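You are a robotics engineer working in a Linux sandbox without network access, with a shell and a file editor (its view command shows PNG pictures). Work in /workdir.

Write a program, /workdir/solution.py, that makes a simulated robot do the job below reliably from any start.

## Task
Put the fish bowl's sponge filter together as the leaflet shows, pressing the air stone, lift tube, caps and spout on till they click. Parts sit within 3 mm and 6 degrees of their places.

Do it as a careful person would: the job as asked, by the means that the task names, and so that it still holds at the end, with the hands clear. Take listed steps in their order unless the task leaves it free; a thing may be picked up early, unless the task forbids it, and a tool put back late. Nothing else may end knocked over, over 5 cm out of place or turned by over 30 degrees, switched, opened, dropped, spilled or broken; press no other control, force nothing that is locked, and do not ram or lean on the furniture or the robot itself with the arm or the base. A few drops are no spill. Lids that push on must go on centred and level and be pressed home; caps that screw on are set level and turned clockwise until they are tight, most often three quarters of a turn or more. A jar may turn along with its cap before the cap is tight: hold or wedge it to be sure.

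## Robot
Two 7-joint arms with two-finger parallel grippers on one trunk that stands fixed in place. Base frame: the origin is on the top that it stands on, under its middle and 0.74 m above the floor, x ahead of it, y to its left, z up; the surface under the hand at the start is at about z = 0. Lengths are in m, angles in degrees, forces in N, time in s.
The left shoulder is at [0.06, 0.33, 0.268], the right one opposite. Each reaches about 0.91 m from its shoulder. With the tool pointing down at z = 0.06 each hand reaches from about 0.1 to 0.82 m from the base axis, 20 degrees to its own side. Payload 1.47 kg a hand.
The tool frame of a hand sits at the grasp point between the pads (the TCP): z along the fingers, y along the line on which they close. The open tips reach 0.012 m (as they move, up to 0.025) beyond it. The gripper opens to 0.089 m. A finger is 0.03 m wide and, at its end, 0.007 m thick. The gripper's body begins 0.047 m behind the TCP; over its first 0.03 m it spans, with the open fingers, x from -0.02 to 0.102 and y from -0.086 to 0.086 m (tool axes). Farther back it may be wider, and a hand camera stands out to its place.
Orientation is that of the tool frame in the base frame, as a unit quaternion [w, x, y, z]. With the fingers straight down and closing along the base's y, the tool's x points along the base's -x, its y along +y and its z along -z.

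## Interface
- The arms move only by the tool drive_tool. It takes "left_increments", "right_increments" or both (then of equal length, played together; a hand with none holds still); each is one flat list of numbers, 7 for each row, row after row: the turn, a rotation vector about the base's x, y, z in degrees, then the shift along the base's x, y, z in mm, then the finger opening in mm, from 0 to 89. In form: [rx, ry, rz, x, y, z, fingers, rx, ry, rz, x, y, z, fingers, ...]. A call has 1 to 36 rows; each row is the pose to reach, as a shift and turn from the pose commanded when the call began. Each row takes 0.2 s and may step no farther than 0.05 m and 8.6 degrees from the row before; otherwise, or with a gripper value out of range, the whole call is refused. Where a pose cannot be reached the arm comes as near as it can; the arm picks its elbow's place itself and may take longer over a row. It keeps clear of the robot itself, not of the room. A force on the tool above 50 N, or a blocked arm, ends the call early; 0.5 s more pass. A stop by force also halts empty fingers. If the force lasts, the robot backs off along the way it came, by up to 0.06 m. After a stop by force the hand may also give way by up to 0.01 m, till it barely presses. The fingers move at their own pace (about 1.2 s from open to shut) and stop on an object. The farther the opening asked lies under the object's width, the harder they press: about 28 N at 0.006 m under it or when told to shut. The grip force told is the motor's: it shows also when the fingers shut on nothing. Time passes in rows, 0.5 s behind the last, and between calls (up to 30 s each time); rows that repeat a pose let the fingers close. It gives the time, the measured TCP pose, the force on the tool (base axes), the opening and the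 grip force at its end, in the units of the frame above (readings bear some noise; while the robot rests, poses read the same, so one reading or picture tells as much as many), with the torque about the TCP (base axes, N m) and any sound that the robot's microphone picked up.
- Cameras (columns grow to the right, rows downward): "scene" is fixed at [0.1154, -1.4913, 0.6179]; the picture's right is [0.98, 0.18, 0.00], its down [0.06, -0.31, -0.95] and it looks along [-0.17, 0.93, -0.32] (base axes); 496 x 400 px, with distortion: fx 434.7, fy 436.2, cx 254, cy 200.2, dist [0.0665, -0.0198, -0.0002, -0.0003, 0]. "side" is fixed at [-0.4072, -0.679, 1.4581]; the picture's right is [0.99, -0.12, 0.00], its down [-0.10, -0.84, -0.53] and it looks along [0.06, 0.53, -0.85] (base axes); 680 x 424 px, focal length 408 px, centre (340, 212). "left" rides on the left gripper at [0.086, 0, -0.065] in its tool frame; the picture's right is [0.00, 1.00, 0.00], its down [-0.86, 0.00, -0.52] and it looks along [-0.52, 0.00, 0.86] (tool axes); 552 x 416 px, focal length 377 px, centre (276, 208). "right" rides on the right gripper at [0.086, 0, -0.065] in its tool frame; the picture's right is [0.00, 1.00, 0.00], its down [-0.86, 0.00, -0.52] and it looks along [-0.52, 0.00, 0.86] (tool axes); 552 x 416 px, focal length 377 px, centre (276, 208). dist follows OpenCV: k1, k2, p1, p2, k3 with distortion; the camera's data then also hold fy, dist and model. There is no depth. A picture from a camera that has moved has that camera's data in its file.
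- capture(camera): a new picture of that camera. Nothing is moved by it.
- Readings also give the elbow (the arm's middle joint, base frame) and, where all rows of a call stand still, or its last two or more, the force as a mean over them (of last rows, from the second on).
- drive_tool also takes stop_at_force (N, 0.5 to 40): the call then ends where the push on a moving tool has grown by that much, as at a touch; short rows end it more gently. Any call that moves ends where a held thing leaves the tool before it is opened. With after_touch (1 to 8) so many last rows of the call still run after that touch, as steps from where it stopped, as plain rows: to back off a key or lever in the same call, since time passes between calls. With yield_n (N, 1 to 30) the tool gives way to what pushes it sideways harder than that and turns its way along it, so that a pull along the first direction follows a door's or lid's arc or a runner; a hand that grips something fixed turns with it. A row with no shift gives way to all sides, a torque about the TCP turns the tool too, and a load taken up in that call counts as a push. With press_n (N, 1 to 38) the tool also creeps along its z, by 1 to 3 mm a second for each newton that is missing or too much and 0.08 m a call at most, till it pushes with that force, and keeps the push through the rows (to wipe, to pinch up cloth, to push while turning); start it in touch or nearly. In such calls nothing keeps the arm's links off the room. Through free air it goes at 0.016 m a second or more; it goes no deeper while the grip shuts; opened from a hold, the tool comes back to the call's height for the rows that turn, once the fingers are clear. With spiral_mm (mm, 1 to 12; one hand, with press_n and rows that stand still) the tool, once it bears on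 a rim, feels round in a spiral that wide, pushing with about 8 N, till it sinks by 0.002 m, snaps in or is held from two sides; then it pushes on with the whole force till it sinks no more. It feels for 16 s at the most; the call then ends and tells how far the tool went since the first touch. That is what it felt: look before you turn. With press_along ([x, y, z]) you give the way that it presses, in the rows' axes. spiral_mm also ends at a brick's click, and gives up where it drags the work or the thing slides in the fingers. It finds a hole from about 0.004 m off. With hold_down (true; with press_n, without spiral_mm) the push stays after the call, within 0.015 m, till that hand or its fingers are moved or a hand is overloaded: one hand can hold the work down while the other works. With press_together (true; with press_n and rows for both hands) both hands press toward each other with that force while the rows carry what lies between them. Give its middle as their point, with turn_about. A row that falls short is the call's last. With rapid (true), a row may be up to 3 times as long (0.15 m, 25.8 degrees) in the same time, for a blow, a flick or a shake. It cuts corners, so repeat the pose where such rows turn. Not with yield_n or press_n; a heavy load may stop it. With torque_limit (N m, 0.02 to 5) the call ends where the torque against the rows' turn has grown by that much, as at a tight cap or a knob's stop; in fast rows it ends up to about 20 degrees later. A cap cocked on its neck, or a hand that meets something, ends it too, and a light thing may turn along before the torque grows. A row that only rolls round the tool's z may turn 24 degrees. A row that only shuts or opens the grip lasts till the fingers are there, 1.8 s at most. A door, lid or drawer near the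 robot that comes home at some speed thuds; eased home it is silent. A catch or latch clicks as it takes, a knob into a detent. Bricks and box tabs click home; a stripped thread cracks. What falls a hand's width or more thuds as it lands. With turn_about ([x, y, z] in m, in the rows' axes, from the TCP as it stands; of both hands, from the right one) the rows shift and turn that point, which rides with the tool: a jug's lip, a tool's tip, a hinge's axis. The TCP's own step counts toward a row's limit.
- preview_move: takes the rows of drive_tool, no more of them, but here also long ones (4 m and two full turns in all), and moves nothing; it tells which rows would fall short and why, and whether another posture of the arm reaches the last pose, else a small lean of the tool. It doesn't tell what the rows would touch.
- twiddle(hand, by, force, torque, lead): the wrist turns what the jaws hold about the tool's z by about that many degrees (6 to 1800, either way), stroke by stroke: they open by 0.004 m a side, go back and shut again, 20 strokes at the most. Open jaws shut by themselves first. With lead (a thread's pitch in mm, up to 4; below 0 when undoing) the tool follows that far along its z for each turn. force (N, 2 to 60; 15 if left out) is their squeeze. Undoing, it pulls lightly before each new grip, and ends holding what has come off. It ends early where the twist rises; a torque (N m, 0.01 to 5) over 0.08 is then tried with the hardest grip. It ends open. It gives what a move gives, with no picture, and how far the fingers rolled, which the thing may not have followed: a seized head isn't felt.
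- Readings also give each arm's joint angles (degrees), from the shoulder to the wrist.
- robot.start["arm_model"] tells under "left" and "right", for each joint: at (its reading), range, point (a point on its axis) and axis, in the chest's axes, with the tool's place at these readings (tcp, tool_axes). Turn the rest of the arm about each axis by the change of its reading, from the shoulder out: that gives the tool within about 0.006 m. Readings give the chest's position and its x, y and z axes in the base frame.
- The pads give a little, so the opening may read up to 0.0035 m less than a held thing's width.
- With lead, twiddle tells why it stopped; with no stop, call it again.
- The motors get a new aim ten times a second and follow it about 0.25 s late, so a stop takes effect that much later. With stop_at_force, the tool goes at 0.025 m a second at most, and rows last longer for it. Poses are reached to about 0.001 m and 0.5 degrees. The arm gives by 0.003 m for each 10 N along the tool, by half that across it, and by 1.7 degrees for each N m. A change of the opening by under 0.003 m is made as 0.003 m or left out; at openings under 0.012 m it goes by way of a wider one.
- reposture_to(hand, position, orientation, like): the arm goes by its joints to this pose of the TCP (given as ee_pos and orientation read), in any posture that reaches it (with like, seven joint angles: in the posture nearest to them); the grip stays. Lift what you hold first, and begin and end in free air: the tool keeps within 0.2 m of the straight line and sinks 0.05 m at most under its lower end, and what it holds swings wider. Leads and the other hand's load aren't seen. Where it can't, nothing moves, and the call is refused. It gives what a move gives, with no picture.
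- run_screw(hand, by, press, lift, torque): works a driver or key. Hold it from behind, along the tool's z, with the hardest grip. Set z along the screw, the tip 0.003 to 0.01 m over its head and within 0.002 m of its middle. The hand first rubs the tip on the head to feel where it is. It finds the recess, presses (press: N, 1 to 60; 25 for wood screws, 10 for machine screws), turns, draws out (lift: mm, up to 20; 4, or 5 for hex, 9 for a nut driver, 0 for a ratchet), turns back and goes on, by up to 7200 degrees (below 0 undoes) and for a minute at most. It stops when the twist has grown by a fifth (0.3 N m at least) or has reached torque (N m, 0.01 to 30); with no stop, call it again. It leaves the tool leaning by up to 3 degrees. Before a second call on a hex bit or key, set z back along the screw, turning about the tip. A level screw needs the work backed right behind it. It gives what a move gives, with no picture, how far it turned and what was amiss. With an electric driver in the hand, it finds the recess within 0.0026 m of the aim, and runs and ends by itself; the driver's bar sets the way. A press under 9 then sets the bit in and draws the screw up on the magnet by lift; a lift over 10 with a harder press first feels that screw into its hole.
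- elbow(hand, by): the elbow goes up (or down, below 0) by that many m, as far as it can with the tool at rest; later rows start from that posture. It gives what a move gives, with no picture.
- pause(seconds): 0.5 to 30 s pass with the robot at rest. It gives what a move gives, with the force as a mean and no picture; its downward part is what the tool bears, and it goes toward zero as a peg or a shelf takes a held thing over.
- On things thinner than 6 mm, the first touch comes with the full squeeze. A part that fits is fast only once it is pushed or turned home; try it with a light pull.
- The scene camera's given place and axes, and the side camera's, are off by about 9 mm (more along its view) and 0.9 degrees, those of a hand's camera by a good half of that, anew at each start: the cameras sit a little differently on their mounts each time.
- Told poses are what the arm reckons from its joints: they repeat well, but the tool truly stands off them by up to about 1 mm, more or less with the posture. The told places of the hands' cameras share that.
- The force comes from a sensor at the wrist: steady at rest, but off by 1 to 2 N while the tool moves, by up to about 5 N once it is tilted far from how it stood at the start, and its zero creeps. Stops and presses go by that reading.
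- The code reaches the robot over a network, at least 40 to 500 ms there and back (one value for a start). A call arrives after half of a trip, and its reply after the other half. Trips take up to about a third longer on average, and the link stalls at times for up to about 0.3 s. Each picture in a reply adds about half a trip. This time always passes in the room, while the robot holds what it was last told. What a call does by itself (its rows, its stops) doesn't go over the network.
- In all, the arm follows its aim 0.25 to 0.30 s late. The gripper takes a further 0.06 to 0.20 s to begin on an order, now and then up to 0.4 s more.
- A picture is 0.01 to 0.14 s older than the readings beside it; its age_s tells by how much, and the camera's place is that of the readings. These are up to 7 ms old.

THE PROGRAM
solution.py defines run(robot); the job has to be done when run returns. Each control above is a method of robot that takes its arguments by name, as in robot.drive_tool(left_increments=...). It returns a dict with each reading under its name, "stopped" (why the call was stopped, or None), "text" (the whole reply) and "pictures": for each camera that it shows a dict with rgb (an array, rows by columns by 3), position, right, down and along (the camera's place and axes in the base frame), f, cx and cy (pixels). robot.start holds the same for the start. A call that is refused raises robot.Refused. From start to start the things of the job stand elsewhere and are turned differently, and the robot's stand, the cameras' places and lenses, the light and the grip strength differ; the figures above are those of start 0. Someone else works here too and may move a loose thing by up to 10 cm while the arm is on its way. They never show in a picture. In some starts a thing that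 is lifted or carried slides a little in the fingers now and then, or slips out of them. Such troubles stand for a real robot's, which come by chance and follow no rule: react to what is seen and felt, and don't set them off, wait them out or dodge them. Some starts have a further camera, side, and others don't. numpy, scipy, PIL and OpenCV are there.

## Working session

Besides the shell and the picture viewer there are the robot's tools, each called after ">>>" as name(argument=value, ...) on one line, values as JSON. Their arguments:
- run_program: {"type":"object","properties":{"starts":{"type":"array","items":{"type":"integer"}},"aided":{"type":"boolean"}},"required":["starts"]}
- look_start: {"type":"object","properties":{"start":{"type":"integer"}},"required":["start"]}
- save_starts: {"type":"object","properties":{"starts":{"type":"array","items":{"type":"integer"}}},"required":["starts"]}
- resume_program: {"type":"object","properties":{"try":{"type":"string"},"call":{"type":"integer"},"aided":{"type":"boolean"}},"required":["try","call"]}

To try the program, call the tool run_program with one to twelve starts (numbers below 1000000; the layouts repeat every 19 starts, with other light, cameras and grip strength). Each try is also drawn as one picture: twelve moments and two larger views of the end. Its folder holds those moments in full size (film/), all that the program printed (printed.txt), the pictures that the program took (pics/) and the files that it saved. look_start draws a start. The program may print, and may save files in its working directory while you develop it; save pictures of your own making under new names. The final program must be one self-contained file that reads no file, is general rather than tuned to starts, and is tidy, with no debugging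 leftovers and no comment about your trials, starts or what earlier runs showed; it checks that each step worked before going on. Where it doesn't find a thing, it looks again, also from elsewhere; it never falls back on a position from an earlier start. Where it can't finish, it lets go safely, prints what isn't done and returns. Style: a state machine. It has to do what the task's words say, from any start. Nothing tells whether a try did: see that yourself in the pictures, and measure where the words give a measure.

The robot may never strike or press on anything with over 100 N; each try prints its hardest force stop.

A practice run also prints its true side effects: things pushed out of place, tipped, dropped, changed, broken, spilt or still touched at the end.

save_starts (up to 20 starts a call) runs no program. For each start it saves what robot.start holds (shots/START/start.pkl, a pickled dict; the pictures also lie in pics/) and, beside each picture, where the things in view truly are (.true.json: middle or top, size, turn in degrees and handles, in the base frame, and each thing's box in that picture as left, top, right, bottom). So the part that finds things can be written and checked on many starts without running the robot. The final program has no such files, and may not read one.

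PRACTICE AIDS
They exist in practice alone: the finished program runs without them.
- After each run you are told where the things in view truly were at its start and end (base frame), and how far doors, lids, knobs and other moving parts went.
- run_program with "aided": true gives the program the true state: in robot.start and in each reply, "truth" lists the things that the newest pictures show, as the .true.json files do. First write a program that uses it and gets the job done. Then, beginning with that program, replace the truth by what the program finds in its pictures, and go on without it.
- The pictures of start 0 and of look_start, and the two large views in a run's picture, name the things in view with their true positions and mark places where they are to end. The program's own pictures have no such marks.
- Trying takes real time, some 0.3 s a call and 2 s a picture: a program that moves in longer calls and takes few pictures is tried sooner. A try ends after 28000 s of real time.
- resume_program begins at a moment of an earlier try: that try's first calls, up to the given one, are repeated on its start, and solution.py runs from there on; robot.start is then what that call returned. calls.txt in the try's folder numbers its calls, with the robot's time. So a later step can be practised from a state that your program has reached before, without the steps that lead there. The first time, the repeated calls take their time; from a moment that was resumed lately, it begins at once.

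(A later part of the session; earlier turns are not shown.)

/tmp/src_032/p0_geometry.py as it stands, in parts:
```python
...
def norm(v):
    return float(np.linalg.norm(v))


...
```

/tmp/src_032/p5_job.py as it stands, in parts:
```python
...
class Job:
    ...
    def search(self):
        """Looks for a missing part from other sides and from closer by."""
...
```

```bash
cd /workdir; cat > /tmp/f1.py <<'E'
import re,glob,collections,numpy as np
for f in sorted(glob.glob('/workdir/runs/03[123]_start*/log.txt')):
    L=open(f).read().split('\n'); st=''; out=[]
    for i,l in enumerate(L):
        if re.match('[A-Z_]+  \[',l): st=l.split()[0]
        m=re.search(r"n(\d+) d\[(.*?)\] \{'stop_at_force': (3.0|3|4)\} p \[(.*?)\] F \[(.*?)\].*stopped in row (\d+)",l)
        if m: out.append('%s %s/%s F%s'%(st[:4],m[6],m[1],m[5].replace(' ','')))
    print(f.split('/')[3],' | '.join(out)[:420])
E
python3 /tmp/f1.py; grep -n "Hardest\|hardest" -r runs/033_start58/printed.txt | head -3; awk '/^[A-Z]/{s=$0} /F \[/{match($0,/F \[[^]]*\]/); f=substr($0,RSTART+3,RLENGTH-4); split(f,a,", "); if (a[1]^2+a[2]^2+a[3]^2>35^2) print s, $0}' runs/033_start58/log.txt | cut -c1-220 | head; grep -n "  #.*\(50 N\|blocked\|rose above\|backed\)" runs/033_start58/log.txt | cut -c1-250
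```

```text
031_start19 PICK 20/21 F0.0,0.3,0.7 | PICK 24/25 F0.1,0.0,0.5 | SET_ 23/26 F0.1,0.0,-0.1 | PICK 24/25 F-0.1,0.3,0.2 | PUSH 12/12 F-0.1,0.0,1.0 | PUSH 12/13 F0.1,0.0,0.8 | PICK 25/25 F0.1,-0.4,0.5 | SET_ 23/25 F0.0,-0.3,0.6
031_start20 SET_ 23/26 F0.0,-0.1,0.7 | PICK 19/21 F1.0,-0.6,0.3 | PUSH 12/14 F-0.1,-0.1,0.6
031_start22 PICK 21/21 F-0.2,0.6,0.1 | SET_ 23/26 F0.0,0.0,-0.3 | PICK 20/21 F0.1,1.2,0.1
031_start24 SET_ 24/25 F0.1,-0.1,0.7 | PICK 21/21 F0.1,0.6,1.7
032_start40 SET_ 22/25 F0.4,-0.1,0.1 | PICK 17/21 F0.6,-0.1,0.2 | PUSH 12/14 F0.2,-0.2,0.2 | PICK 20/21 F-0.8,-0.1,0.2 | PUSH 11/13 F-0.8,-0.3,0.4 | PICK 20/21 F0.4,-0.2,0.9 | PUSH 13/14 F0.3,0.0,0.9
032_start41 PICK 21/21 F-0.1,0.1,0.5 | SET_ 23/26 F0.0,0.3,0.3 | PICK 20/21 F-0.2,0.9,0.6 | SET_ 23/25 F0.2,-0.1,1.2 | PICK 20/21 F0.4,0.2,0.9
032_start42 PICK 20/21 F0.7,-0.9,-1.9 | PICK 21/21 F-0.4,0.1,0.9 | SET_ 22/29 F0.2,0.4,0.8 | PICK 24/24 F0.3,0.8,0.6 | SET_ 21/26 F-0.2,0.1,1.6 | PICK 23/23 F0.5,-0.6,-2.3
032_start43 SET_ 24/26 F0.2,-0.2,0.4 | PICK 19/21 F0.3,-0.2,0.7 | PUSH 13/15 F0.5,-0.3,1.8
032_start44 PICK 19/21 F-0.1,0.3,0.7 | PUSH 11/15 F0.1,0.0,0.8 | PICK 22/22 F-0.6,-0.3,1.4 | PICK 20/21 F-0.6,-0.3,1.2
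032_start45 SET_ 24/26 F0.3,0.8,0.5 | PICK 19/21 F0.5,0.9,0.4 | SET_ 22/25 F-0.6,1.0,1.0 | PICK 22/23 F-0.1,1.4,0.9 | SET_ 24/25 F-0.3,1.2,0.7
032_start46 PICK 20/21 F-0.3,0.0,0.6 | SET_ 23/26 F0.2,0.2,0.9 | PICK 20/21 F-0.1,-0.3,1.1 | PICK 20/21 F0.1,-0.5,1.1 | SET_ 23/26 F0.7,-0.3,0.7 | PICK 24/24 F1.2,-0.9,1.2
032_start47 SET_ 26/26 F-1.0,-0.7,2.0 | PICK 20/21 F-0.8,-0.2,0.0 | PICK 21/21 F0.9,1.5,0.5 | PICK 23/23 F0.3,1.3,0.0
032_start48 PICK 21/21 F0.0,-0.2,0.7 | SET_ 24/25 F-0.1,-0.6,0.9 | PICK 20/21 F0.1,-0.2,1.2 | PUSH 9/14 F0.2,0.1,1.2
032_start49 PICK 20/21 F-0.4,-0.1,0.4 | SET_ 23/25 F-0.3,0.3,0.6 | PICK 19/21 F0.1,-0.1,0.6 | PUSH 12/14 F-0.2,0.0,0.6 | PUSH 12/14 F-0.1,0.2,1.0 | PICK 23/24 F0.1,0.0,0.6
032_start50 PICK 20/21 F-2.8,0.1,-0.4 | PICK 19/21 F0.0,0.2,-0.3 | PUSH 12/14 F-0.4,0.1,0.2 | PICK 23/23 F0.5,-0.9,0.8
032_start51 SET_ 24/25 F0.0,-0.1,0.5 | PICK 19/21 F-0.1,0.2,0.9
033_start57 PICK 18/21 F-0.2,0.3,0.2 | GIVE 9/36 F0.2,0.7,0.9
033_start58 PICK 20/21 F0.2,-0.2,0.4 | NUDG 7/18 F0.3,-0.5,-0.3 | NUDG 3/20 F0.5,1.3,0.0 | PICK 11/14 F0.0,-0.3,0.1 | SET_ 24/26 F0.2,-0.5,0.8 | PICK 20/21 F0.3,-0.1,1.4 | PUSH 11/12 F0.5,-0.2,1.3 | PICK 23/23 F0.6,0.6,2.0 | SET_ 22/27 F0.9,0.2,1.4
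033_start59 SET_ 23/25 F-0.2,-0.1,0.4 | PICK 20/21 F-1.1,0.5,1.1 | SET_ 24/26 F-0.5,0.4,1.1 | PICK 24/26 F-0.4,0.5,1.1 | SET_ 26/26 F-0.6,0.9,0.5 | PICK 24/26 F-0.5,0.7,0.4 | GIVE 6/32 F0.1,0.1,0.0
033_start60 PICK 21/21 F0.0,0.1,0.5 | PICK 21/21 F0.2,-0.1,0.3 | SET_ 25/26 F-0.5,0.0,0.3 | PICK 21/21 F0.2,-0.4,0.4 | SET_ 21/25 F0.1,-0.3,0.6 | PICK 24/25 F-0.2,0.4,0.0 | PICK 21/21 F0.3,-0.2,-0.6 | SET_ 25/26 F0.2,-0.3,0.0 | SET_ 23/25 F0.0,-0.4,-0.3 | SET_ 7/25 F0.6,-0.5,-1.2 | GIVE 12/28 F0.4,-0.5,-1.1
033_start61 PICK 20/21 F1.4,0.0,0.0 | PICK 21/21 F-0.8,0.2,1.0 | SET_ 22/29 F-0.1,-0.2,1.6 | PICK 24/24 F-0.5,1.0,1.4 | SET_ 21/25 F-0.7,-0.2,1.3 | PICK 22/24 F0.7,0.2,-0.2
033_start62 PICK 19/21 F-0.3,-0.1,0.9
033_start63 PICK 20/21 F0.9,0.1,-0.1
033_start65 SET_ 23/26 F-0.2,-0.1,0.1 | PICK 20/21 F-0.1,0.5,0.7 | NUDG 6/6 F-0.4,0.9,1.8 | NUDG 8/9 F0.6,1.1,0.3
PRESS  [t 2059 call 1024 pic 159 right] spout       #1041 n2 d[-0.4, -0.3, -1.5]  p [403.8, -24.6, 154.6] F [-1.3, -0.5, 35.1] w26.0 g17.3 tip [403.1, -24.6, 123.7] snap heard: snap stops so far: 1, the hardest at 50 N
587:      #598 n11 d[0.0, 0.0, 7.3]  p [266.8, 205.5, 57.7] F [-0.6, 0.8, 1.7] w33.2 g0.3   stops so far: 1, the hardest at 50 N
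601:      #602 n20 d[140.7, -299.1, 153.7]  p [406.9, -94.1, 210.8] F [-0.4, 1.1, 0.5] w32.9 g0.0   stops so far: 1, the hardest at 50 N
602:      #605 n21 d[-57.0, 50.0, 0.4]  p [350.6, -43.8, 211.3] F [-0.7, 0.5, 0.1] w32.9 g0.1   stops so far: 1, the hardest at 50 N
603:      #606 n15 d[-37.0, 32.5, 0.2]  p [313.4, -11.1, 211.6] F [-0.3, 1.0, 0.6] w32.9 g0.1   stops so far: 1, the hardest at 50 N
608:      #609 n21 d[52.5, -30.0, -7.1]  p [366.1, -40.9, 204.3] F [-0.3, 0.8, 0.2] w32.9 g0.1   stops so far: 1, the hardest at 50 N
609:      #610 n16 d[36.7, -21.0, -5.8]  p [402.8, -62.0, 198.4] F [-0.8, 0.9, 0.5] w32.9 g0.1   stops so far: 1, the hardest at 50 N
621:      #612 n7 d[-0.0, -0.0, 40.0]  p [402.5, -62.1, 238.4] F [-0.6, 1.4, 0.3] w32.9 g0.1   stops so far: 1, the hardest at 50 N
644:      #615 n7 d[17.8, -30.3, -97.9]  p [420.0, -91.8, 140.5] F [-0.5, 1.5, 0.3] w87.7 g0.1   stops so far: 1, the hardest at 50 N
645:      #618 n20 d[2.3, 66.5, 0.0]  p [422.9, -25.6, 140.6] F [0.1, 1.2, 0.3] w87.7 g0.2   stops so far: 1, the hardest at 50 N
671:      #621 n14 d[-124.6, -179.8, 220.6]  p [297.9, -205.7, 360.9] F [-1.9, -0.1, 1.1] w87.7 g0.0   stops so far: 1, the hardest at 50 N
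672:      #624 n7 d[2.1, 125.7, -30.9]  p [300.1, -79.5, 330.7] F [-1.4, 0.1, 1.3] w87.7 g0.0   stops so far: 1, the hardest at 50 N
674:      #627 n8 d[-2.0, 83.1, 31.2]  p [298.2, 3.7, 360.9] F [-1.9, 0.1, 1.5] w87.7 g0.0   stops so far: 1, the hardest at 50 N
675:      #630 n8 d[0.1, 185.8, -6.4]  p [298.3, 189.1, 354.7] F [-1.9, 0.2, 1.0] w87.7 g0.1   stops so far: 1, the hardest at 50 N
681:      #633 n10 d[-16.9, 8.3, -235.3]  p [280.3, 197.1, 119.6] F [-0.6, 1.0, 0.8] w87.7 g0.2   stops so far: 1, the hardest at 50 N
682:      #636 n19 d[-23.6, 11.4, -0.2]  p [257.2, 208.7, 119.1] F [-0.2, 1.0, 0.2] w87.7 g0.1   stops so far: 1, the hardest at 50 N
689:      #639 n22 d[8.2, -11.9, -30.9]  p [265.9, 196.7, 88.4] F [-0.1, 1.0, 0.6] w58.3 g0.0   stops so far: 1, the hardest at 50 N
692:      #641 n2 d[-0.2, 0.5, 0.1]  p [265.4, 197.6, 88.4] F [0.0, 1.1, 0.5] w58.3 g0.2   stops so far: 1, the hardest at 50 N
693:      #642 n14 d[0.3, -0.4, -43.9] {'stop_at_force': 3.0} p [265.5, 196.4, 44.5] F [0.0, 1.4, 1.0] w58.3 g0.1   stops so far: 1, the hardest at 50 N
694:      #643 n2 d[0.2, 0.8, -0.0]  p [266.2, 197.9, 44.8] F [0.2, 0.7, 0.5] w58.3 g0.0   stops so far: 1, the hardest at 50 N
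695:      #644 n2 d[-0.5, -0.7, -0.3]  p [265.2, 197.3, 44.5] F [0.0, 0.8, 0.4] w58.3 g0.0   stops so far: 1, the hardest at 50 N
696:      #645 n3 d[0.0, 0.0, 0.0]  p [265.2, 197.3, 45.4] F [0.3, 0.9, 2.4] w34.4 g4.3   stops so far: 1, the hardest at 50 N
697:      #647 n8 d[-0.0, -0.1, 44.0]  p [265.7, 196.8, 88.4] F [0.0, 1.4, 0.5] w34.4 g4.8   stops so far: 1, the hardest at 50 N
699:      #649 n17 d[136.0, -260.7, 107.7]  p [401.1, -64.0, 196.3] F [-1.4, 1.2, 0.4] w34.4 g4.4   stops so far: 1, the hardest at 50 N
708:      #651 n12 d[1.6, -2.3, -47.0] {'stop_at_force': 5} p [403.0, -66.1, 148.8] F [-0.7, 1.2, 0.1] w34.4 g4.6 tip [401.9, -58.7, 108.9]  stops so far: 1, the hardest at 50 N
709:      #652 n2 d[-0.3, -0.6, -0.6]  p [403.1, -66.2, 149.0] F [-0.7, 1.3, 0.2] w34.4 g4.4 tip [402.0, -58.8, 109.1]  stops so far: 1, the hardest at 50 N
710:      #653 n2 d[-0.4, -0.5, -0.8]  p [402.6, -67.5, 148.1] F [-0.8, 1.7, 0.1] w34.4 g4.3 tip [401.6, -60.0, 108.2]  stops so far: 1, the hardest at 50 N
711:      #654 n2 d[-0.1, 0.8, 0.1]  p [402.1, -66.5, 147.9] F [-0.9, 1.3, 0.2] w34.4 g4.0 tip [401.0, -59.1, 108.0]  stops so far: 1, the hardest at 50 N
712:      #655 n9 d[0.0, 0.0, -8.7] {'stop_at_force': 4.5} p [402.9, -66.7, 145.2] F [-1.3, 1.4, 0.2] w34.4 g4.0 tip [401.8, -59.3, 105.3]  stops so far: 1, the hardest at 50 N stopped in row 7 (right hand): FORCE tool got
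713:      #656 n4 d[0.0, 0.0, 3.0]  p [402.6, -66.9, 149.1] F [-1.3, 1.3, 0.6] w34.4 g4.4 tip [401.6, -59.4, 109.2]  stops so far: 1, the hardest at 50 N
714:      #657 n2 d[-0.6, 0.7, -0.9]  p [401.9, -65.7, 147.7] F [-1.2, 1.3, 0.3] w34.4 g4.6 tip [400.8, -58.3, 107.8]  stops so far: 1, the hardest at 50 N
715:      #658 n2 d[0.2, -0.5, 0.5]  p [402.0, -65.7, 147.8] F [-1.0, 1.2, 0.4] w34.4 g3.9 tip [400.9, -58.3, 107.9]  stops so far: 1, the hardest at 50 N
716:      #659 n2 d[0.1, -0.5, 0.4]  p [402.6, -66.9, 148.6] F [-1.2, 1.3, 0.5] w34.4 g4.4 tip [401.6, -59.4, 108.7]  stops so far: 1, the hardest at 50 N
717:      #660 n10 d[0.0, 0.0, -9.4] {'stop_at_force': 4.5} p [402.8, -66.7, 144.2] F [-1.2, 1.5, 0.7] w34.4 g4.6 tip [401.7, -59.3, 104.3]  stops so far: 1, the hardest at 50 N stopped in row 9 (right hand): FORCE tool got
718:      #661 n4 d[0.0, 0.0, 3.0]  p [402.1, -67.0, 147.9] F [-1.3, 1.3, 0.1] w34.4 g3.9 tip [401.1, -59.5, 108.1]  stops so far: 1, the hardest at 50 N
719:      #662 n2 d[-0.1, 1.0, 0.3]  p [401.5, -65.9, 147.7] F [-1.1, 1.3, 0.2] w34.4 g3.9 tip [400.4, -58.5, 107.9]  stops so far: 1, the hardest at 50 N
720:      #663 n2 d[0.6, -0.1, 0.5]  p [402.6, -65.6, 148.8] F [-1.4, 1.0, 0.0] w34.4 g3.8 tip [401.6, -58.1, 109.0]  stops so far: 1, the hardest at 50 N
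721:      #664 n2 d[-0.6, -0.4, -0.6]  p [401.6, -65.9, 147.8] F [-1.0, 1.7, 0.3] w34.4 g3.9 tip [400.6, -58.4, 108.0]  stops so far: 1, the hardest at 50 N
722:      #665 n9 d[0.0, 0.0, -8.6] {'stop_at_force': 4.5} p [402.7, -66.3, 142.5] F [-1.0, 1.9, 0.4] w41.8 g23.2 tip [401.6, -58.9, 102.7]  stops so far: 1, the hardest at 50 N stopped in row 9 (right hand): FORCE tool got
723:      #666 n6 d[0.0, 0.0, -5.3] {'stop_at_force': 6} p [402.0, -66.4, 137.8] F [-0.9, 1.5, 0.2] w43.7 g28.2 tip [400.9, -59.0, 98.0]  stops so far: 1, the hardest at 50 N
725:      #667 n22 d[0.0, 0.0, -66.6] {'stop_at_force': 5} p [401.8, -66.3, 71.7] F [-1.6, 1.6, 1.6] w43.7 g27.8 tip [400.7, -58.7, 31.9]  stops so far: 1, the hardest at 50 N
726:      #668 n3 d[0.0, 0.0, 0.0]  p [402.0, -66.1, 70.6] F [-0.7, 1.5, 0.0] w53.6 g0.0 tip [400.6, -58.8, 30.8]  stops so far: 1, the hardest at 50 N
727:      #669 n8 d[0.2, 0.0, 44.0]  p [402.3, -66.6, 114.7] F [-1.3, 1.0, 0.4] w53.6 g0.1   stops so far: 1, the hardest at 50 N
735:      #672 n7 d[57.5, -141.1, 5.2]  p [460.1, -207.7, 120.3] F [-0.3, 0.9, 0.5] w87.7 g0.1   stops so far: 1, the hardest at 50 N
736:      #675 n19 d[10.8, 24.8, -0.4]  p [470.3, -182.4, 119.3] F [-0.4, 1.0, 0.2] w87.7 g0.1   stops so far: 1, the hardest at 50 N
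743:      #678 n15 d[-12.4, -9.0, -26.0]  p [457.5, -191.7, 93.4] F [0.2, 1.1, 0.3] w58.9 g0.0   stops so far: 1, the hardest at 50 N
746:      #680 n2 d[0.7, 0.4, -0.3]  p [458.5, -191.1, 93.6] F [0.0, 1.0, 0.4] w58.9 g0.0   stops so far: 1, the hardest at 50 N
747:      #681 n15 d[-0.2, -0.1, -44.5] {'stop_at_force': 3.0} p [458.5, -190.9, 48.8] F [-0.2, 1.2, 0.9] w58.9 g0.0   stops so far: 1, the hardest at 50 N
748:      #682 n3 d[0.0, 0.0, 0.0]  p [458.8, -190.9, 49.4] F [-0.3, 0.9, 3.0] w34.7 g4.5   stops so far: 1, the hardest at 50 N
750:      #684 n16 d[0.2, 0.2, 41.8]  p [458.7, -190.6, 91.2] F [-0.1, 1.0, 0.1] w33.2 g0.0   stops so far: 1, the hardest at 50 N
764:      #687 n12 d[-175.4, -14.8, 270.0]  p [283.7, -205.9, 360.3] F [-1.4, 0.2, 1.2] w87.7 g0.1   stops so far: 1, the hardest at 50 N
765:      #690 n9 d[-0.4, 209.1, 0.8]  p [282.8, 3.0, 361.3] F [-1.5, 0.2, 1.3] w87.7 g0.1   stops so far: 1, the hardest at 50 N
766:      #693 n8 d[0.5, 186.5, -6.8]  p [283.4, 190.3, 354.7] F [-2.4, 0.4, 1.6] w87.7 g0.1   stops so far: 1, the hardest at 50 N
772:      #696 n16 d[189.8, -389.1, -234.2]  p [473.1, -199.5, 120.2] F [-0.2, 0.8, 1.1] w87.7 g0.1   stops so far: 1, the hardest at 50 N
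773:      #699 n11 d[-173.1, 119.5, 209.8]  p [300.0, -80.1, 330.4] F [-0.1, 0.9, 0.4] w87.7 g0.0   stops so far: 1, the hardest at 50 N
775:      #702 n11 d[161.5, -94.6, -209.4]  p [461.6, -174.8, 120.6] F [0.2, 0.9, 0.3] w87.7 g0.0   stops so far: 1, the hardest at 50 N
782:      #705 n22 d[-2.0, -14.8, -27.3]  p [459.1, -189.7, 92.9] F [0.0, 0.6, 0.7] w58.3 g0.0   stops so far: 1, the hardest at 50 N
785:      #707 n2 d[1.5, 0.4, 0.2]  p [461.0, -188.7, 93.9] F [0.1, 0.6, 0.7] w58.3 g0.1   stops so far: 1, the hardest at 50 N
786:      #708 n2 d[-0.4, -0.6, -0.8]  p [460.6, -190.1, 92.9] F [0.2, 0.7, 0.7] w58.3 g0.2   stops so far: 1, the hardest at 50 N
787:      #709 n2 d[-0.0, 0.8, 0.2]  p [460.0, -189.2, 93.0] F [0.0, 0.5, 0.8] w58.3 g0.1   stops so far: 1, the hardest at 50 N
788:      #710 n14 d[0.6, -0.1, -43.9] {'stop_at_force': 3.0} p [461.0, -189.2, 48.8] F [-0.1, 0.7, 0.7] w58.3 g0.0   stops so far: 1, the hardest at 50 N
789:      #711 n2 d[-0.5, 0.1, 0.3]  p [461.1, -189.2, 49.0] F [-0.2, 0.8, 0.9] w58.3 g0.1   stops so far: 1, the hardest at 50 N
790:      #712 n2 d[-0.6, 0.1, 0.1]  p [459.9, -188.8, 49.9] F [0.2, 0.7, 0.9] w58.3 g0.0   stops so far: 1, the hardest at 50 N
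791:      #713 n2 d[0.6, -0.4, -0.8]  p [460.7, -188.5, 48.8] F [0.1, 0.7, 0.9] w58.3 g0.1   stops so far: 1, the hardest at 50 N
792:      #714 n3 d[0.0, 0.0, 0.0]  p [461.0, -188.5, 49.7] F [-0.3, 0.0, 3.6] w34.4 g4.6   stops so far: 1, the hardest at 50 N
793:      #716 n8 d[0.1, 0.1, 44.0]  p [460.7, -189.3, 92.8] F [-0.1, 0.9, 0.5] w34.4 g4.5   stops so far: 1, the hardest at 50 N
795:      #718 n20 d[-55.5, 198.5, 104.5]  p [404.7, 9.9, 197.1] F [-0.1, 0.7, 0.4] w34.4 g4.3   stops so far: 1, the hardest at 50 N
802:      #720 n12 d[0.5, -0.0, -46.1] {'stop_at_force': 5} p [405.8, 9.5, 151.1] F [-0.7, 0.7, 1.0] w34.4 g3.9 tip [405.5, 9.3, 109.8]  stops so far: 1, the hardest at 50 N
803:      #721 n2 d[-0.3, 0.4, -1.1]  p [405.6, 10.3, 150.0] F [-0.4, 1.2, 0.5] w34.4 g4.2 tip [405.3, 10.1, 108.7]  stops so far: 1, the hardest at 50 N
804:      #722 n2 d[-0.1, -0.4, -0.0]  p [405.3, 8.9, 149.9] F [-0.3, 0.9, 0.7] w34.4 g4.2 tip [405.0, 8.8, 108.6]  stops so far: 1, the hardest at 50 N
805:      #723 n2 d[0.1, 0.9, 0.1]  p [405.7, 10.1, 149.7] F [-0.2, 0.7, 0.3] w34.4 g4.5 tip [405.4, 9.9, 108.4]  stops so far: 1, the hardest at 50 N
806:      #724 n9 d[0.0, 0.0, -8.7] {'stop_at_force': 4.5} p [405.6, 11.1, 146.5] F [-0.5, 1.3, 1.3] w34.4 g4.4 tip [405.3, 10.9, 105.2]  stops so far: 1, the hardest at 50 N stopped in row 8 (right hand): FORCE tool got
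807:      #725 n4 d[0.0, 0.0, 3.0]  p [405.6, 10.3, 149.4] F [-0.2, 0.6, 0.6] w34.4 g4.2 tip [405.3, 10.2, 108.1]  stops so far: 1, the hardest at 50 N
808:      #726 n2 d[-0.2, -0.7, 0.6]  p [405.4, 10.2, 150.2] F [-0.3, 0.6, 0.7] w34.4 g4.4 tip [405.1, 10.1, 108.9]  stops so far: 1, the hardest at 50 N
809:      #727 n2 d[-0.0, -0.6, -0.2]  p [405.1, 8.9, 150.2] F [-0.3, 0.8, 0.8] w34.4 g4.9 tip [404.8, 8.8, 108.9]  stops so far: 1, the hardest at 50 N
810:      #728 n2 d[0.3, 0.7, -0.2]  p [406.2, 9.4, 150.1] F [-0.1, 0.8, 0.6] w34.4 g4.9 tip [405.9, 9.2, 108.8]  stops so far: 1, the hardest at 50 N
811:      #729 n10 d[0.0, 0.0, -9.1] {'stop_at_force': 4.5} p [405.1, 9.6, 144.1] F [-0.2, 0.8, 0.7] w34.4 g3.9 tip [404.8, 9.4, 102.8]  stops so far: 1, the hardest at 50 N stopped in row 10 (right hand): FORCE tool got
812:      #730 n4 d[0.0, 0.0, 3.0]  p [405.4, 9.8, 147.8] F [-0.2, 0.6, 1.1] w34.4 g4.7 tip [405.1, 9.7, 108.4]  stops so far: 1, the hardest at 50 N
813:      #731 n2 d[0.7, -0.0, 0.3]  p [406.3, 10.1, 147.4] F [0.0, 0.4, 1.0] w34.4 g4.3 tip [406.0, 9.9, 108.0]  stops so far: 1, the hardest at 50 N
< truncated lines 104-229 >
...401.0, -58.4, 97.8] snap heard: snap stops so far: 1, the hardest at 50 N
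1054:      #910 n2 d[2.5, 1.9, 7.4]  p [401.7, -57.0, 124.9] F [-0.1, 0.2, 9.0] w26.0 g16.7 tip [400.9, -58.4, 98.1]  stops so far: 1, the hardest at 50 N
1055:      #911 n2 d[1.2, 0.8, 3.2]  p [401.8, -57.1, 125.0] F [0.2, 0.9, 4.0] w26.0 g17.0 tip [400.9, -58.5, 98.2]  stops so far: 1, the hardest at 50 N
1056:      #912 n2 d[0.5, 0.3, 1.2]  p [402.3, -57.1, 124.9] F [-0.4, 0.4, 3.2] w26.0 g16.8 tip [401.4, -58.5, 98.1]  stops so far: 1, the hardest at 50 N
1057:      #913 n2 d[0.3, 0.2, 0.9]  p [402.4, -57.1, 124.9] F [0.0, 0.6, 1.1] w26.0 g16.7 tip [401.4, -58.5, 98.1]  stops so far: 1, the hardest at 50 N
1058:      #914 n3 d[0.0, 0.0, 0.0]  p [402.4, -57.0, 124.9] F [-0.3, 0.4, 0.6] w35.7 g0.1 tip [401.4, -58.4, 98.1]  stops so far: 1, the hardest at 50 N
1059:      #915 n8 d[0.8, -0.3, 41.5]  p [402.4, -57.4, 167.2] F [-0.2, 1.0, 0.7] w35.7 g0.0   stops so far: 1, the hardest at 50 N
1067:      #918 n9 d[-96.8, 187.8, -45.3]  p [305.7, 130.5, 121.7] F [-0.4, 0.9, 0.6] w88.0 g0.1   stops so far: 1, the hardest at 50 N
1068:      #921 n19 d[7.4, -26.2, 0.2]  p [313.4, 104.0, 122.2] F [-0.5, 0.7, 1.1] w88.0 g0.0   stops so far: 1, the hardest at 50 N
1077:      #924 n5 d[-11.7, 13.1, -30.4]  p [301.8, 117.8, 91.6] F [-0.8, 0.5, 1.1] w39.7 g0.0   stops so far: 1, the hardest at 50 N
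1080:      #926 n2 d[0.1, -0.5, 0.6]  p [302.3, 117.1, 91.7] F [-0.5, 0.6, 0.9] w39.7 g0.1   stops so far: 1, the hardest at 50 N
1081:      #927 n2 d[-0.4, 0.2, 0.5]  p [302.1, 116.7, 92.6] F [-0.7, 0.6, 0.8] w39.7 g0.1   stops so far: 1, the hardest at 50 N
1082:      #928 n2 d[-0.2, 0.6, -0.4]  p [301.0, 117.5, 92.7] F [-0.5, 0.6, 0.9] w39.7 g0.0   stops so far: 1, the hardest at 50 N
1083:      #929 n17 d[0.9, -0.2, -52.5] {'stop_at_force': 3.0} p [302.0, 117.0, 39.2] F [-0.9, 0.5, 1.2] w39.7 g0.1   stops so far: 1, the hardest at 50 N
1084:      #930 n2 d[-0.1, 0.3, 1.0]  p [301.7, 118.0, 40.5] F [-0.3, 0.7, 1.1] w39.7 g0.1   stops so far: 1, the hardest at 50 N
1085:      #931 n2 d[0.2, -0.7, -0.3]  p [302.2, 116.9, 40.4] F [-0.4, 0.5, 1.3] w39.7 g0.1   stops so far: 1, the hardest at 50 N
1086:      #932 n2 d[-0.3, 0.4, -0.2]  p [302.2, 116.9, 40.4] F [-0.8, 0.6, 1.1] w39.7 g0.1   stops so far: 1, the hardest at 50 N
1087:      #933 n3 d[0.0, 0.0, 0.0]  p [302.2, 117.0, 40.8] F [-0.7, 0.8, 1.7] w26.0 g17.3   stops so far: 1, the hardest at 50 N
1088:      #935 n9 d[0.1, 0.1, 52.0]  p [302.2, 117.8, 92.4] F [-0.3, 0.8, 1.1] w26.0 g17.8   stops so far: 1, the hardest at 50 N
1091:      #937 n17 d[23.2, -32.4, 27.8]  p [325.1, 84.8, 119.9] F [-0.5, 1.0, 1.0] w18.9 g0.1   stops so far: 1, the hardest at 50 N
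1102:      #940 n13 d[-26.8, -290.2, 241.3]  p [298.1, -204.7, 360.9] F [-1.7, 0.2, 1.8] w88.0 g0.0   stops so far: 1, the hardest at 50 N
1103:      #943 n9 d[0.2, 207.9, 0.2]  p [298.7, 2.9, 361.6] F [-1.6, -0.1, 1.7] w88.0 g0.1   stops so far: 1, the hardest at 50 N
1104:      #946 n8 d[-0.4, 186.6, -7.1]  p [297.9, 189.7, 354.4] F [-2.5, 0.0, 1.2] w88.0 g0.0   stops so far: 1, the hardest at 50 N
1110:      #949 n10 d[14.7, -127.6, -234.3]  p [312.8, 61.6, 119.7] F [-0.9, 0.3, 1.3] w88.0 g0.0   stops so far: 1, the hardest at 50 N
1111:      #952 n19 d[-24.9, 11.7, 0.4]  p [287.6, 73.4, 120.1] F [-0.4, 0.7, 0.9] w88.0 g0.0   stops so far: 1, the hardest at 50 N
1113:      #955 n19 d[46.6, -4.2, -26.4]  p [334.5, 69.2, 94.2] F [-0.4, 1.6, 0.4] w88.0 g0.1   stops so far: 1, the hardest at 50 N
1114:      #958 n21 d[-61.9, -8.1, -0.4]  p [272.8, 61.1, 93.3] F [-1.1, -0.1, 1.5] w88.0 g0.1   stops so far: 1, the hardest at 50 N
1115:      #959 n6 d[-12.5, -1.6, -0.1]  p [260.2, 59.7, 93.4] F [-1.7, 0.3, 1.4] w88.0 g0.0   stops so far: 1, the hardest at 50 N
1124:      #962 n25 d[53.0, -645.7, 155.8]  p [314.4, -585.9, 249.3] F [-0.9, 0.4, 1.2] w88.0 g0.0   stops so far: 1, the hardest at 50 N
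1125:      #963 n15 d[-173.0, -204.0, 90.8]  p [139.9, -790.0, 340.7] F [-0.2, 1.0, 0.8] w88.3 g0.0   stops so far: 1, the hardest at 50 N
1126:      #965 n25 d[160.5, -710.4, -10.2]  p [299.4, 80.2, 329.9] F [0.7, -0.3, 0.5] w56.7 g0.1   stops so far: 1, the hardest at 50 N
1128:      #968 n10 d[-5.2, -44.7, -237.4]  p [294.6, 35.1, 92.6] F [0.9, 0.6, 1.0] w56.7 g0.1   stops so far: 1, the hardest at 50 N
1131:      #970 n2 d[-1.4, -1.4, 0.4]  p [293.4, 33.6, 92.6] F [1.0, 0.4, 0.8] w56.7 g0.0   stops so far: 1, the hardest at 50 N
1132:      #971 n23 d[-3.0, 11.4, -54.4] {'stop_at_force': 3.0} p [290.8, 44.7, 41.2] F [0.6, 0.6, 2.0] w56.4 g0.0   stops so far: 1, the hardest at 50 N stopped in row 23 (left hand): FORCE tool got
1133:      #972 n2 d[-0.2, -0.4, 0.8]  p [290.0, 44.1, 42.2] F [0.8, 0.2, 1.3] w56.7 g0.0   stops so far: 1, the hardest at 50 N
1134:      #973 n2 d[0.6, 0.2, -0.2]  p [290.8, 44.9, 42.2] F [0.9, 0.0, 0.9] w56.4 g0.0   stops so far: 1, the hardest at 50 N
1135:      #974 n2 d[-0.2, -0.6, -0.2]  p [290.8, 44.8, 42.2] F [0.8, 0.3, 1.0] w56.4 g0.1   stops so far: 1, the hardest at 50 N
1136:      #975 n3 d[0.0, 0.0, 0.0]  p [290.4, 43.4, 42.2] F [1.1, 0.2, 0.9] w43.1 g18.0   stops so far: 1, the hardest at 50 N
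1137:      #977 n9 d[2.6, -10.1, 51.0]  p [293.6, 33.7, 92.4] F [0.8, 0.2, 0.7] w43.1 g18.5   stops so far: 1, the hardest at 50 N
1139:      #979 n21 d[-13.3, -1.5, 11.2]  p [280.2, 33.0, 103.8] F [1.1, 0.1, 0.7] w43.1 g18.6   stops so far: 1, the hardest at 50 N
1140:      #980 n12 d[-6.7, -0.8, -10.6]  p [273.1, 32.0, 93.3] F [1.1, 0.2, 0.9] w42.8 g15.9   stops so far: 1, the hardest at 50 N
1144:      #982 n2 d[0.4, -0.9, -0.5]  p [273.5, 31.1, 93.3] F [1.1, 0.2, 0.8] w42.8 g15.7   stops so far: 1, the hardest at 50 N
1145:      #983 n27 d[0.2, -0.0, -64.4] {'stop_at_force': 3.0} p [273.8, 30.5, 36.0] F [0.9, 0.2, 1.4] w42.8 g15.5   stops so far: 1, the hardest at 50 N stopped in row 22 (left hand): FORCE tool got
1146:      #984 n3 d[0.0, 0.0, 0.0]  p [273.8, 30.6, 36.0] F [0.7, 0.4, 1.0] w52.4 g0.1   stops so far: 1, the hardest at 50 N
1147:      #985 n9 d[0.3, -0.2, 50.0]  p [273.5, 30.5, 85.7] F [0.7, 0.4, 0.7] w52.4 g0.2   stops so far: 1, the hardest at 50 N
1150:      #987 n10 d[24.8, 22.3, 34.7]  p [299.3, 52.4, 121.1] F [0.4, -0.1, 0.6] w88.3 g0.1   stops so far: 1, the hardest at 50 N
1151:      #990 n21 d[-10.5, -3.3, -0.4]  p [288.6, 49.7, 120.5] F [0.6, -0.3, 0.4] w88.3 g0.1   stops so far: 1, the hardest at 50 N
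1152:      #991 n14 d[-6.3, -2.0, -0.3]  p [282.6, 47.2, 120.3] F [0.4, -0.1, 0.4] w88.3 g0.0   stops so far: 1, the hardest at 50 N
1161:      #994 n23 d[-21.7, 581.5, 146.8]  p [261.0, 628.6, 266.6] F [0.8, -0.4, 0.4] w88.3 g0.0   stops so far: 1, the hardest at 50 N
1162:      #995 n13 d[-121.0, 161.4, 72.9]  p [139.5, 790.5, 340.3] F [0.8, -0.1, 0.4] w88.3 g0.1   stops so far: 1, the hardest at 50 N
1163:      #997 n25 d[221.7, 656.5, -167.0]  p [361.3, -133.3, 173.2] F [-0.1, 0.5, 1.2] w39.1 g0.1   stops so far: 1, the hardest at 50 N
1164:      #998 n11 d[-69.4, 180.6, -81.6]  p [292.1, 47.2, 91.8] F [-0.4, 0.8, 1.4] w39.1 g0.0   stops so far: 1, the hardest at 50 N
1167:      #1000 n16 d[0.1, -0.2, -51.5] {'stop_at_force': 3.0} p [292.2, 47.1, 40.5] F [-0.6, 0.2, 1.2] w39.1 g0.1   stops so far: 1, the hardest at 50 N
1168:      #1001 n3 d[0.0, 0.0, 0.0]  p [292.3, 47.1, 40.7] F [-0.7, 0.4, 1.4] w26.0 g16.3   stops so far: 1, the hardest at 50 N
1169:      #1003 n9 d[0.0, 0.0, 52.0]  p [292.2, 46.6, 92.9] F [-0.7, 0.5, 1.0] w26.0 g16.3   stops so far: 1, the hardest at 50 N
1171:      #1005 n11 d[111.4, -70.6, 100.8]  p [403.6, -23.5, 193.9] F [-0.5, 0.5, 0.9] w26.0 g16.6   stops so far: 1, the hardest at 50 N
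1180:      #1007 n8 d[0.8, -1.7, -28.7] {'stop_at_force': 5} p [404.6, -26.0, 163.7] F [-0.2, 0.5, 1.2] w26.0 g16.4 tip [403.8, -26.0, 132.8]  stops so far: 1, the hardest at 50 N
1181:      #1008 n2 d[-0.2, 0.7, 0.5]  p [404.2, -24.5, 165.3] F [-0.3, 0.5, 1.3] w26.0 g16.9 tip [403.4, -24.4, 134.4]  stops so far: 1, the hardest at 50 N
1182:      #1009 n2 d[0.2, -0.8, -1.1]  p [404.6, -25.7, 164.2] F [-0.4, 0.7, 1.1] w26.0 g16.2 tip [403.8, -25.6, 133.3]  stops so far: 1, the hardest at 50 N
1183:      #1010 n2 d[-0.2, 0.4, -0.0]  p [404.7, -25.6, 164.3] F [-0.4, 0.7, 1.1] w26.0 g17.0 tip [403.9, -25.5, 133.4]  stops so far: 1, the hardest at 50 N
1184:      #1011 n10 d[0.0, 0.0, -9.1] {'stop_at_force': 6} p [404.4, -25.2, 162.0] F [-0.7, 0.8, 0.9] w26.0 g16.8 tip [403.6, -25.1, 131.1]  stops so far: 1, the hardest at 50 N stopped in row 7 (right hand): FORCE tool got
1185:      #1012 n4 d[0.0, 0.0, 3.0]  p [404.4, -25.2, 165.4] F [-0.5, 0.6, 1.5] w26.0 g16.4 tip [403.6, -25.1, 134.5]  stops so far: 1, the hardest at 50 N
1186:      #1013 n2 d[0.8, -0.4, -1.2]  p [405.5, -26.0, 163.2] F [-0.6, 0.7, 1.1] w26.0 g15.9 tip [404.7, -25.9, 132.3]  stops so far: 1, the hardest at 50 N
1187:      #1014 n2 d[-0.3, 0.4, 1.0]  p [404.9, -25.0, 164.6] F [-0.3, 0.8, 1.0] w26.0 g16.3 tip [404.1, -24.9, 133.7]  stops so far: 1, the hardest at 50 N
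1188:      #1015 n2 d[0.3, -0.6, -0.4]  p [405.3, -26.1, 164.4] F [-0.2, 0.9, 1.0] w26.0 g16.7 tip [404.5, -26.0, 133.5]  stops so far: 1, the hardest at 50 N
1189:      #1016 n10 d[0.0, 0.0, -9.2] {'stop_at_force': 6} p [405.5, -25.4, 162.4] F [-0.6, 0.9, 1.6] w26.0 g16.4 tip [404.7, -25.3, 131.5]  stops so far: 1, the hardest at 50 N stopped in row 6 (right hand): FORCE tool got
1190:      #1017 n4 d[0.0, 0.0, 3.0]  p [405.6, -25.7, 165.8] F [-0.4, 1.1, 1.1] w26.0 g16.8 tip [404.8, -25.6, 134.9]  stops so far: 1, the hardest at 50 N
1191:      #1018 n2 d[-2.0, 0.2, -1.6]  p [403.0, -25.6, 164.4] F [-0.3, 0.5, 1.2] w26.0 g16.5 tip [402.2, -25.5, 133.5]  stops so far: 1, the hardest at 50 N
1192:      #1019 n2 d[0.6, 0.1, -0.2]  p [403.0, -25.7, 163.6] F [-0.5, 0.8, 1.4] w26.0 g16.4 tip [402.2, -25.6, 132.7]  stops so far: 1, the hardest at 50 N
1193:      #1020 n2 d[0.6, 0.2, 0.6]  p [404.6, -25.0, 164.8] F [-0.6, 1.0, 1.0] w26.0 g15.9 tip [403.8, -24.9, 133.9]  stops so far: 1, the hardest at 50 N
1194:      #1021 n10 d[0.0, 0.0, -9.6] {'stop_at_force': 6} p [403.7, -24.8, 156.3] F [-1.9, 0.3, 4.3] w26.0 g16.5 tip [403.0, -24.7, 125.4]  stops so far: 1, the hardest at 50 N
1196:      #1022 n2 d[0.2, 0.3, 1.2]  p [404.6, -24.8, 156.7] F [-1.8, -0.1, 3.9] w26.0 g16.4   stops so far: 1, the hardest at 50 N
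1197:      #1023 n2 d[0.1, 0.2, 1.1]  p [404.3, -24.9, 156.7] F [-1.1, 0.4, 1.6] w26.0 g16.8   stops so far: 1, the hardest at 50 N
1204:      #1025 n7 d[0.0, 0.0, -6.0] {'stop_at_force': 5} p [404.3, -24.8, 156.7] F [-1.5, 0.4, 1.7] w26.0 g16.9 tip [403.5, -24.7, 125.8]  stops so far: 1, the hardest at 50 N stopped in row 5 (right hand): FORCE tool got
1205:      #1026 n2 d[-0.2, -0.0, -1.5]  p [404.2, -24.8, 156.6] F [-1.8, 0.3, 3.2] w26.0 g16.3 tip [403.4, -24.7, 125.7]  stops so far: 1, the hardest at 50 N
1206:      #1027 n2 d[-0.2, -0.0, -1.5]  p [404.4, -24.6, 156.5] F [-2.7, -0.9, 7.1] w26.0 g16.4 tip [403.6, -24.5, 125.6]  stops so far: 1, the hardest at 50 N
1207:      #1028 n2 d[-0.9, -0.7, -1.5]  p [404.1, -24.6, 156.4] F [-1.9, -0.4, 8.5] w26.0 g16.8 tip [403.4, -24.5, 125.5]  stops so far: 1, the hardest at 50 N
1208:      #1029 n2 d[-0.6, -0.6, -1.5]  p [404.2, -24.8, 156.4] F [-1.8, 0.5, 11.0] w26.0 g16.8 tip [403.4, -24.7, 125.5]  stops so far: 1, the hardest at 50 N
1209:      #1030 n2 d[-0.6, -0.4, -1.5]  p [404.2, -25.1, 156.1] F [-0.8, 0.9, 11.8] w26.0 g16.5 tip [403.6, -24.9, 125.2]  stops so far: 1, the hardest at 50 N
1210:      #1031 n2 d[-0.5, -0.2, -1.5]  p [404.6, -24.8, 156.0] F [-2.2, 0.1, 14.9] w26.0 g16.1 tip [403.7, -24.9, 125.1]  stops so far: 1, the hardest at 50 N
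1211:      #1032 n2 d[-0.9, -0.5, -1.5]  p [404.4, -24.8, 156.0] F [-1.1, 0.3, 16.6] w26.0 g16.3 tip [403.7, -24.7, 125.1]  stops so far: 1, the hardest at 50 N
1212:      #1033 n2 d[-0.6, -0.4, -1.5]  p [404.3, -24.8, 156.0] F [-0.4, 0.4, 19.3] w26.0 g16.6 tip [403.6, -24.7, 125.1]  stops so far: 1, the hardest at 50 N
1213:      #1034 n2 d[-0.5, -0.4, -1.5]  p [404.0, -24.9, 155.9] F [0.3, 0.7, 20.4] w26.0 g16.1 tip [403.3, -24.7, 125.0]  stops so far: 1, the hardest at 50 N
1214:      #1035 n2 d[-0.2, -0.3, -1.5]  p [404.2, -25.0, 155.9] F [-0.6, 1.2, 22.1] w26.0 g16.9 tip [403.3, -24.8, 125.0]  stops so far: 1, the hardest at 50 N
1215:      #1036 n2 d[-0.5, -0.2, -1.5]  p [404.2, -24.7, 155.9] F [-0.5, 0.6, 25.8] w26.0 g17.0 tip [403.5, -24.7, 125.0]  stops so far: 1, the hardest at 50 N
1216:      #1037 n2 d[-0.4, -0.4, -1.5]  p [404.4, -24.8, 155.8] F [-0.9, 0.8, 26.8] w26.0 g17.0 tip [403.6, -24.7, 124.9]  stops so far: 1, the hardest at 50 N
1217:      #1038 n2 d[-0.6, -0.4, -1.5]  p [404.3, -24.8, 155.7] F [-0.4, 0.3, 29.7] w26.0 g16.6 tip [403.5, -24.6, 124.8]  stops so far: 1, the hardest at 50 N
1218:      #1039 n2 d[-0.5, -0.4, -1.5]  p [404.2, -24.6, 155.6] F [-0.2, 0.8, 30.8] w26.0 g16.3 tip [403.4, -24.6, 124.7]  stops so far: 1, the hardest at 50 N
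1219:      #1040 n2 d[-0.4, -0.5, -1.5]  p [404.0, -24.6, 155.6] F [-0.8, 1.6, 32.5] w26.0 g17.0 tip [403.2, -24.5, 124.7]  stops so far: 1, the hardest at 50 N
1220:      #1041 n2 d[-0.4, -0.3, -1.5]  p [403.8, -24.6, 154.6] F [-1.3, -0.5, 35.1] w26.0 g17.3 tip [403.1, -24.6, 123.7] snap heard: snap stops so far: 1, the hardest at 50 N
1221:      #1042 n2 d[4.4, 3.9, 13.6]  p [403.9, -24.4, 154.7] F [0.6, 1.5, 12.6] w26.0 g17.1 tip [402.8, -24.5, 123.8]  stops so far: 1, the hardest at 50 N
1222:      #1043 n2 d[1.7, 1.5, 4.6]  p [404.1, -24.3, 154.7] F [0.2, 0.4, 6.9] w26.0 g16.9 tip [402.9, -24.5, 123.8]  stops so far: 1, the hardest at 50 N
1223:      #1044 n2 d[0.8, 0.7, 2.3]  p [404.2, -24.2, 154.7] F [-0.1, 0.6, 4.2] w26.0 g16.7 tip [402.9, -24.4, 123.8]  stops so far: 1, the hardest at 50 N
1224:      #1045 n2 d[0.4, 0.4, 1.2]  p [404.3, -24.2, 154.7] F [-1.4, 0.0, 4.0] w26.0 g16.4 tip [402.9, -24.5, 123.8]  stops so far: 1, the hardest at 50 N
1225:      #1046 n2 d[0.2, 0.3, 1.1]  p [404.3, -23.6, 154.9] F [-0.1, 1.8, -0.4] w26.0 g16.3 tip [402.8, -24.0, 124.0]  stops so far: 1, the hardest at 50 N
1226:      #1047 n2 d[-0.2, 0.0, -0.6]  p [404.4, -23.4, 155.0] F [-0.9, 0.7, 1.3] w26.0 g17.1 tip [402.9, -23.9, 124.1]  stops so far: 1, the hardest at 50 N
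1227:      #1048 n3 d[0.0, 0.0, 0.0]  p [404.5, -23.4, 155.0] F [-0.7, 0.9, 1.1] w34.7 g0.0 tip [403.0, -23.9, 124.1]  stops so far: 1, the hardest at 50 N
1228:      #1049 n9 d[0.1, 0.9, 52.0]  p [404.2, -22.9, 206.9] F [-0.2, 0.7, 1.0] w34.7 g0.0   stops so far: 1, the hardest at 50 N
1236:      #1052 n7 d[-78.6, 28.1, 0.6]  p [325.6, 5.2, 207.7] F [-1.0, 0.1, 1.3] w87.7 g0.1   stops so far: 1, the hardest at 50 N
1237:      #1055 n20 d[144.9, 23.6, -0.2]  p [470.5, 29.2, 207.0] F [0.2, 1.0, 0.8] w87.7 g0.0   stops so far: 1, the hardest at 50 N
1245:      #1058 n27 d[-330.4, -819.2, 133.0]  p [139.7, -790.7, 340.6] F [-0.3, 1.1, 0.8] w87.7 g0.0   stops so far: 1, the hardest at 50 N/tmp/f1.py:5: SyntaxWarning: invalid escape sequence '\['
  if re.match('[A-Z_]+  \[',l): st=l.split()[0]
```

```bash
cd /workdir; cat > /tmp/s1.py <<'E'
import re,sys,glob,numpy as np,collections
res=collections.defaultdict(list)
for f in sorted(sum([glob.glob(f'/workdir/runs/{a}_start*/log.txt') for a in sys.argv[1:]],[])):
    L=open(f).read().split('\n'); s=f.split('/')[3]
    for i,l in enumerate(L):
        if l.startswith('ALIGN'): kind=l.split('] ')[1]; k0=i
        if l.strip().startswith('target') and L[i+1].strip().startswith('truth'):
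            hm=np.array(eval(re.search(r'mid (\[.*?\])',l)[1])); tr=eval(L[i+1].strip()[6:])
            if not tr: continue
            tr=min(tr,key=lambda t:np.linalg.norm(t[0]-hm)); e=tr[0]-hm
            if np.linalg.norm(e)<25: res[kind].append([*e,min(tr[1],180-tr[1])])
for k,v in res.items():
    v=np.array(v); print(k,len(v),'sd',v[:,:3].std(0).round(1),'z',np.sort(v[:,2])[[0,1,2,3,len(v)//2,-3,-2,-1]].round(1),'tilt',np.sort(v[:,3])[-8:])
E
python3 /tmp/s1.py 026 032
```

```text
air stone 24 sd [0.8 0.8 0.4] z [-1.2 -0.9 -0.8 -0.7 -0.2  0.3  0.4  0.6] tilt [1. 2. 2. 2. 3. 3. 3. 7.]
lift tube 23 sd [0.5 0.4 0.4] z [-0.3 -0.2 -0.2 -0.2  0.1  0.9  1.   1. ] tilt [1. 1. 1. 1. 1. 1. 1. 1.]
strainer tube 61 sd [0.5 1.  0.5] z [-1.6 -0.3 -0.3 -0.2  0.5  1.2  1.4  1.8] tilt [1. 1. 1. 1. 1. 2. 2. 2.]
coarse sponge 57 sd [0.6 1.6 0.7] z [-0.7 -0.4 -0.4 -0.4  1.1  1.9  1.9  2.1] tilt [2. 2. 3. 3. 3. 3. 3. 3.]
fine sponge 60 sd [0.4 1.1 0.6] z [-0.7 -0.7 -0.3 -0.2  0.6  1.5  1.6  1.9] tilt [ 2.  2.  2.  2.  3.  3.  3. 24.]
cap 52 sd [0.4 0.8 0.9] z [-3.4 -3.  -1.7 -1.   0.2  1.1  1.1  1.4] tilt [ 1.  5.  8. 12. 13. 13. 14. 14.]
spout 23 sd [0.6 0.5 0.6] z [-1.4 -1.4 -1.3 -1.2 -0.5  0.1  0.1  1.1] tilt [0. 1. 1. 1. 1. 2. 2. 4.]
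```

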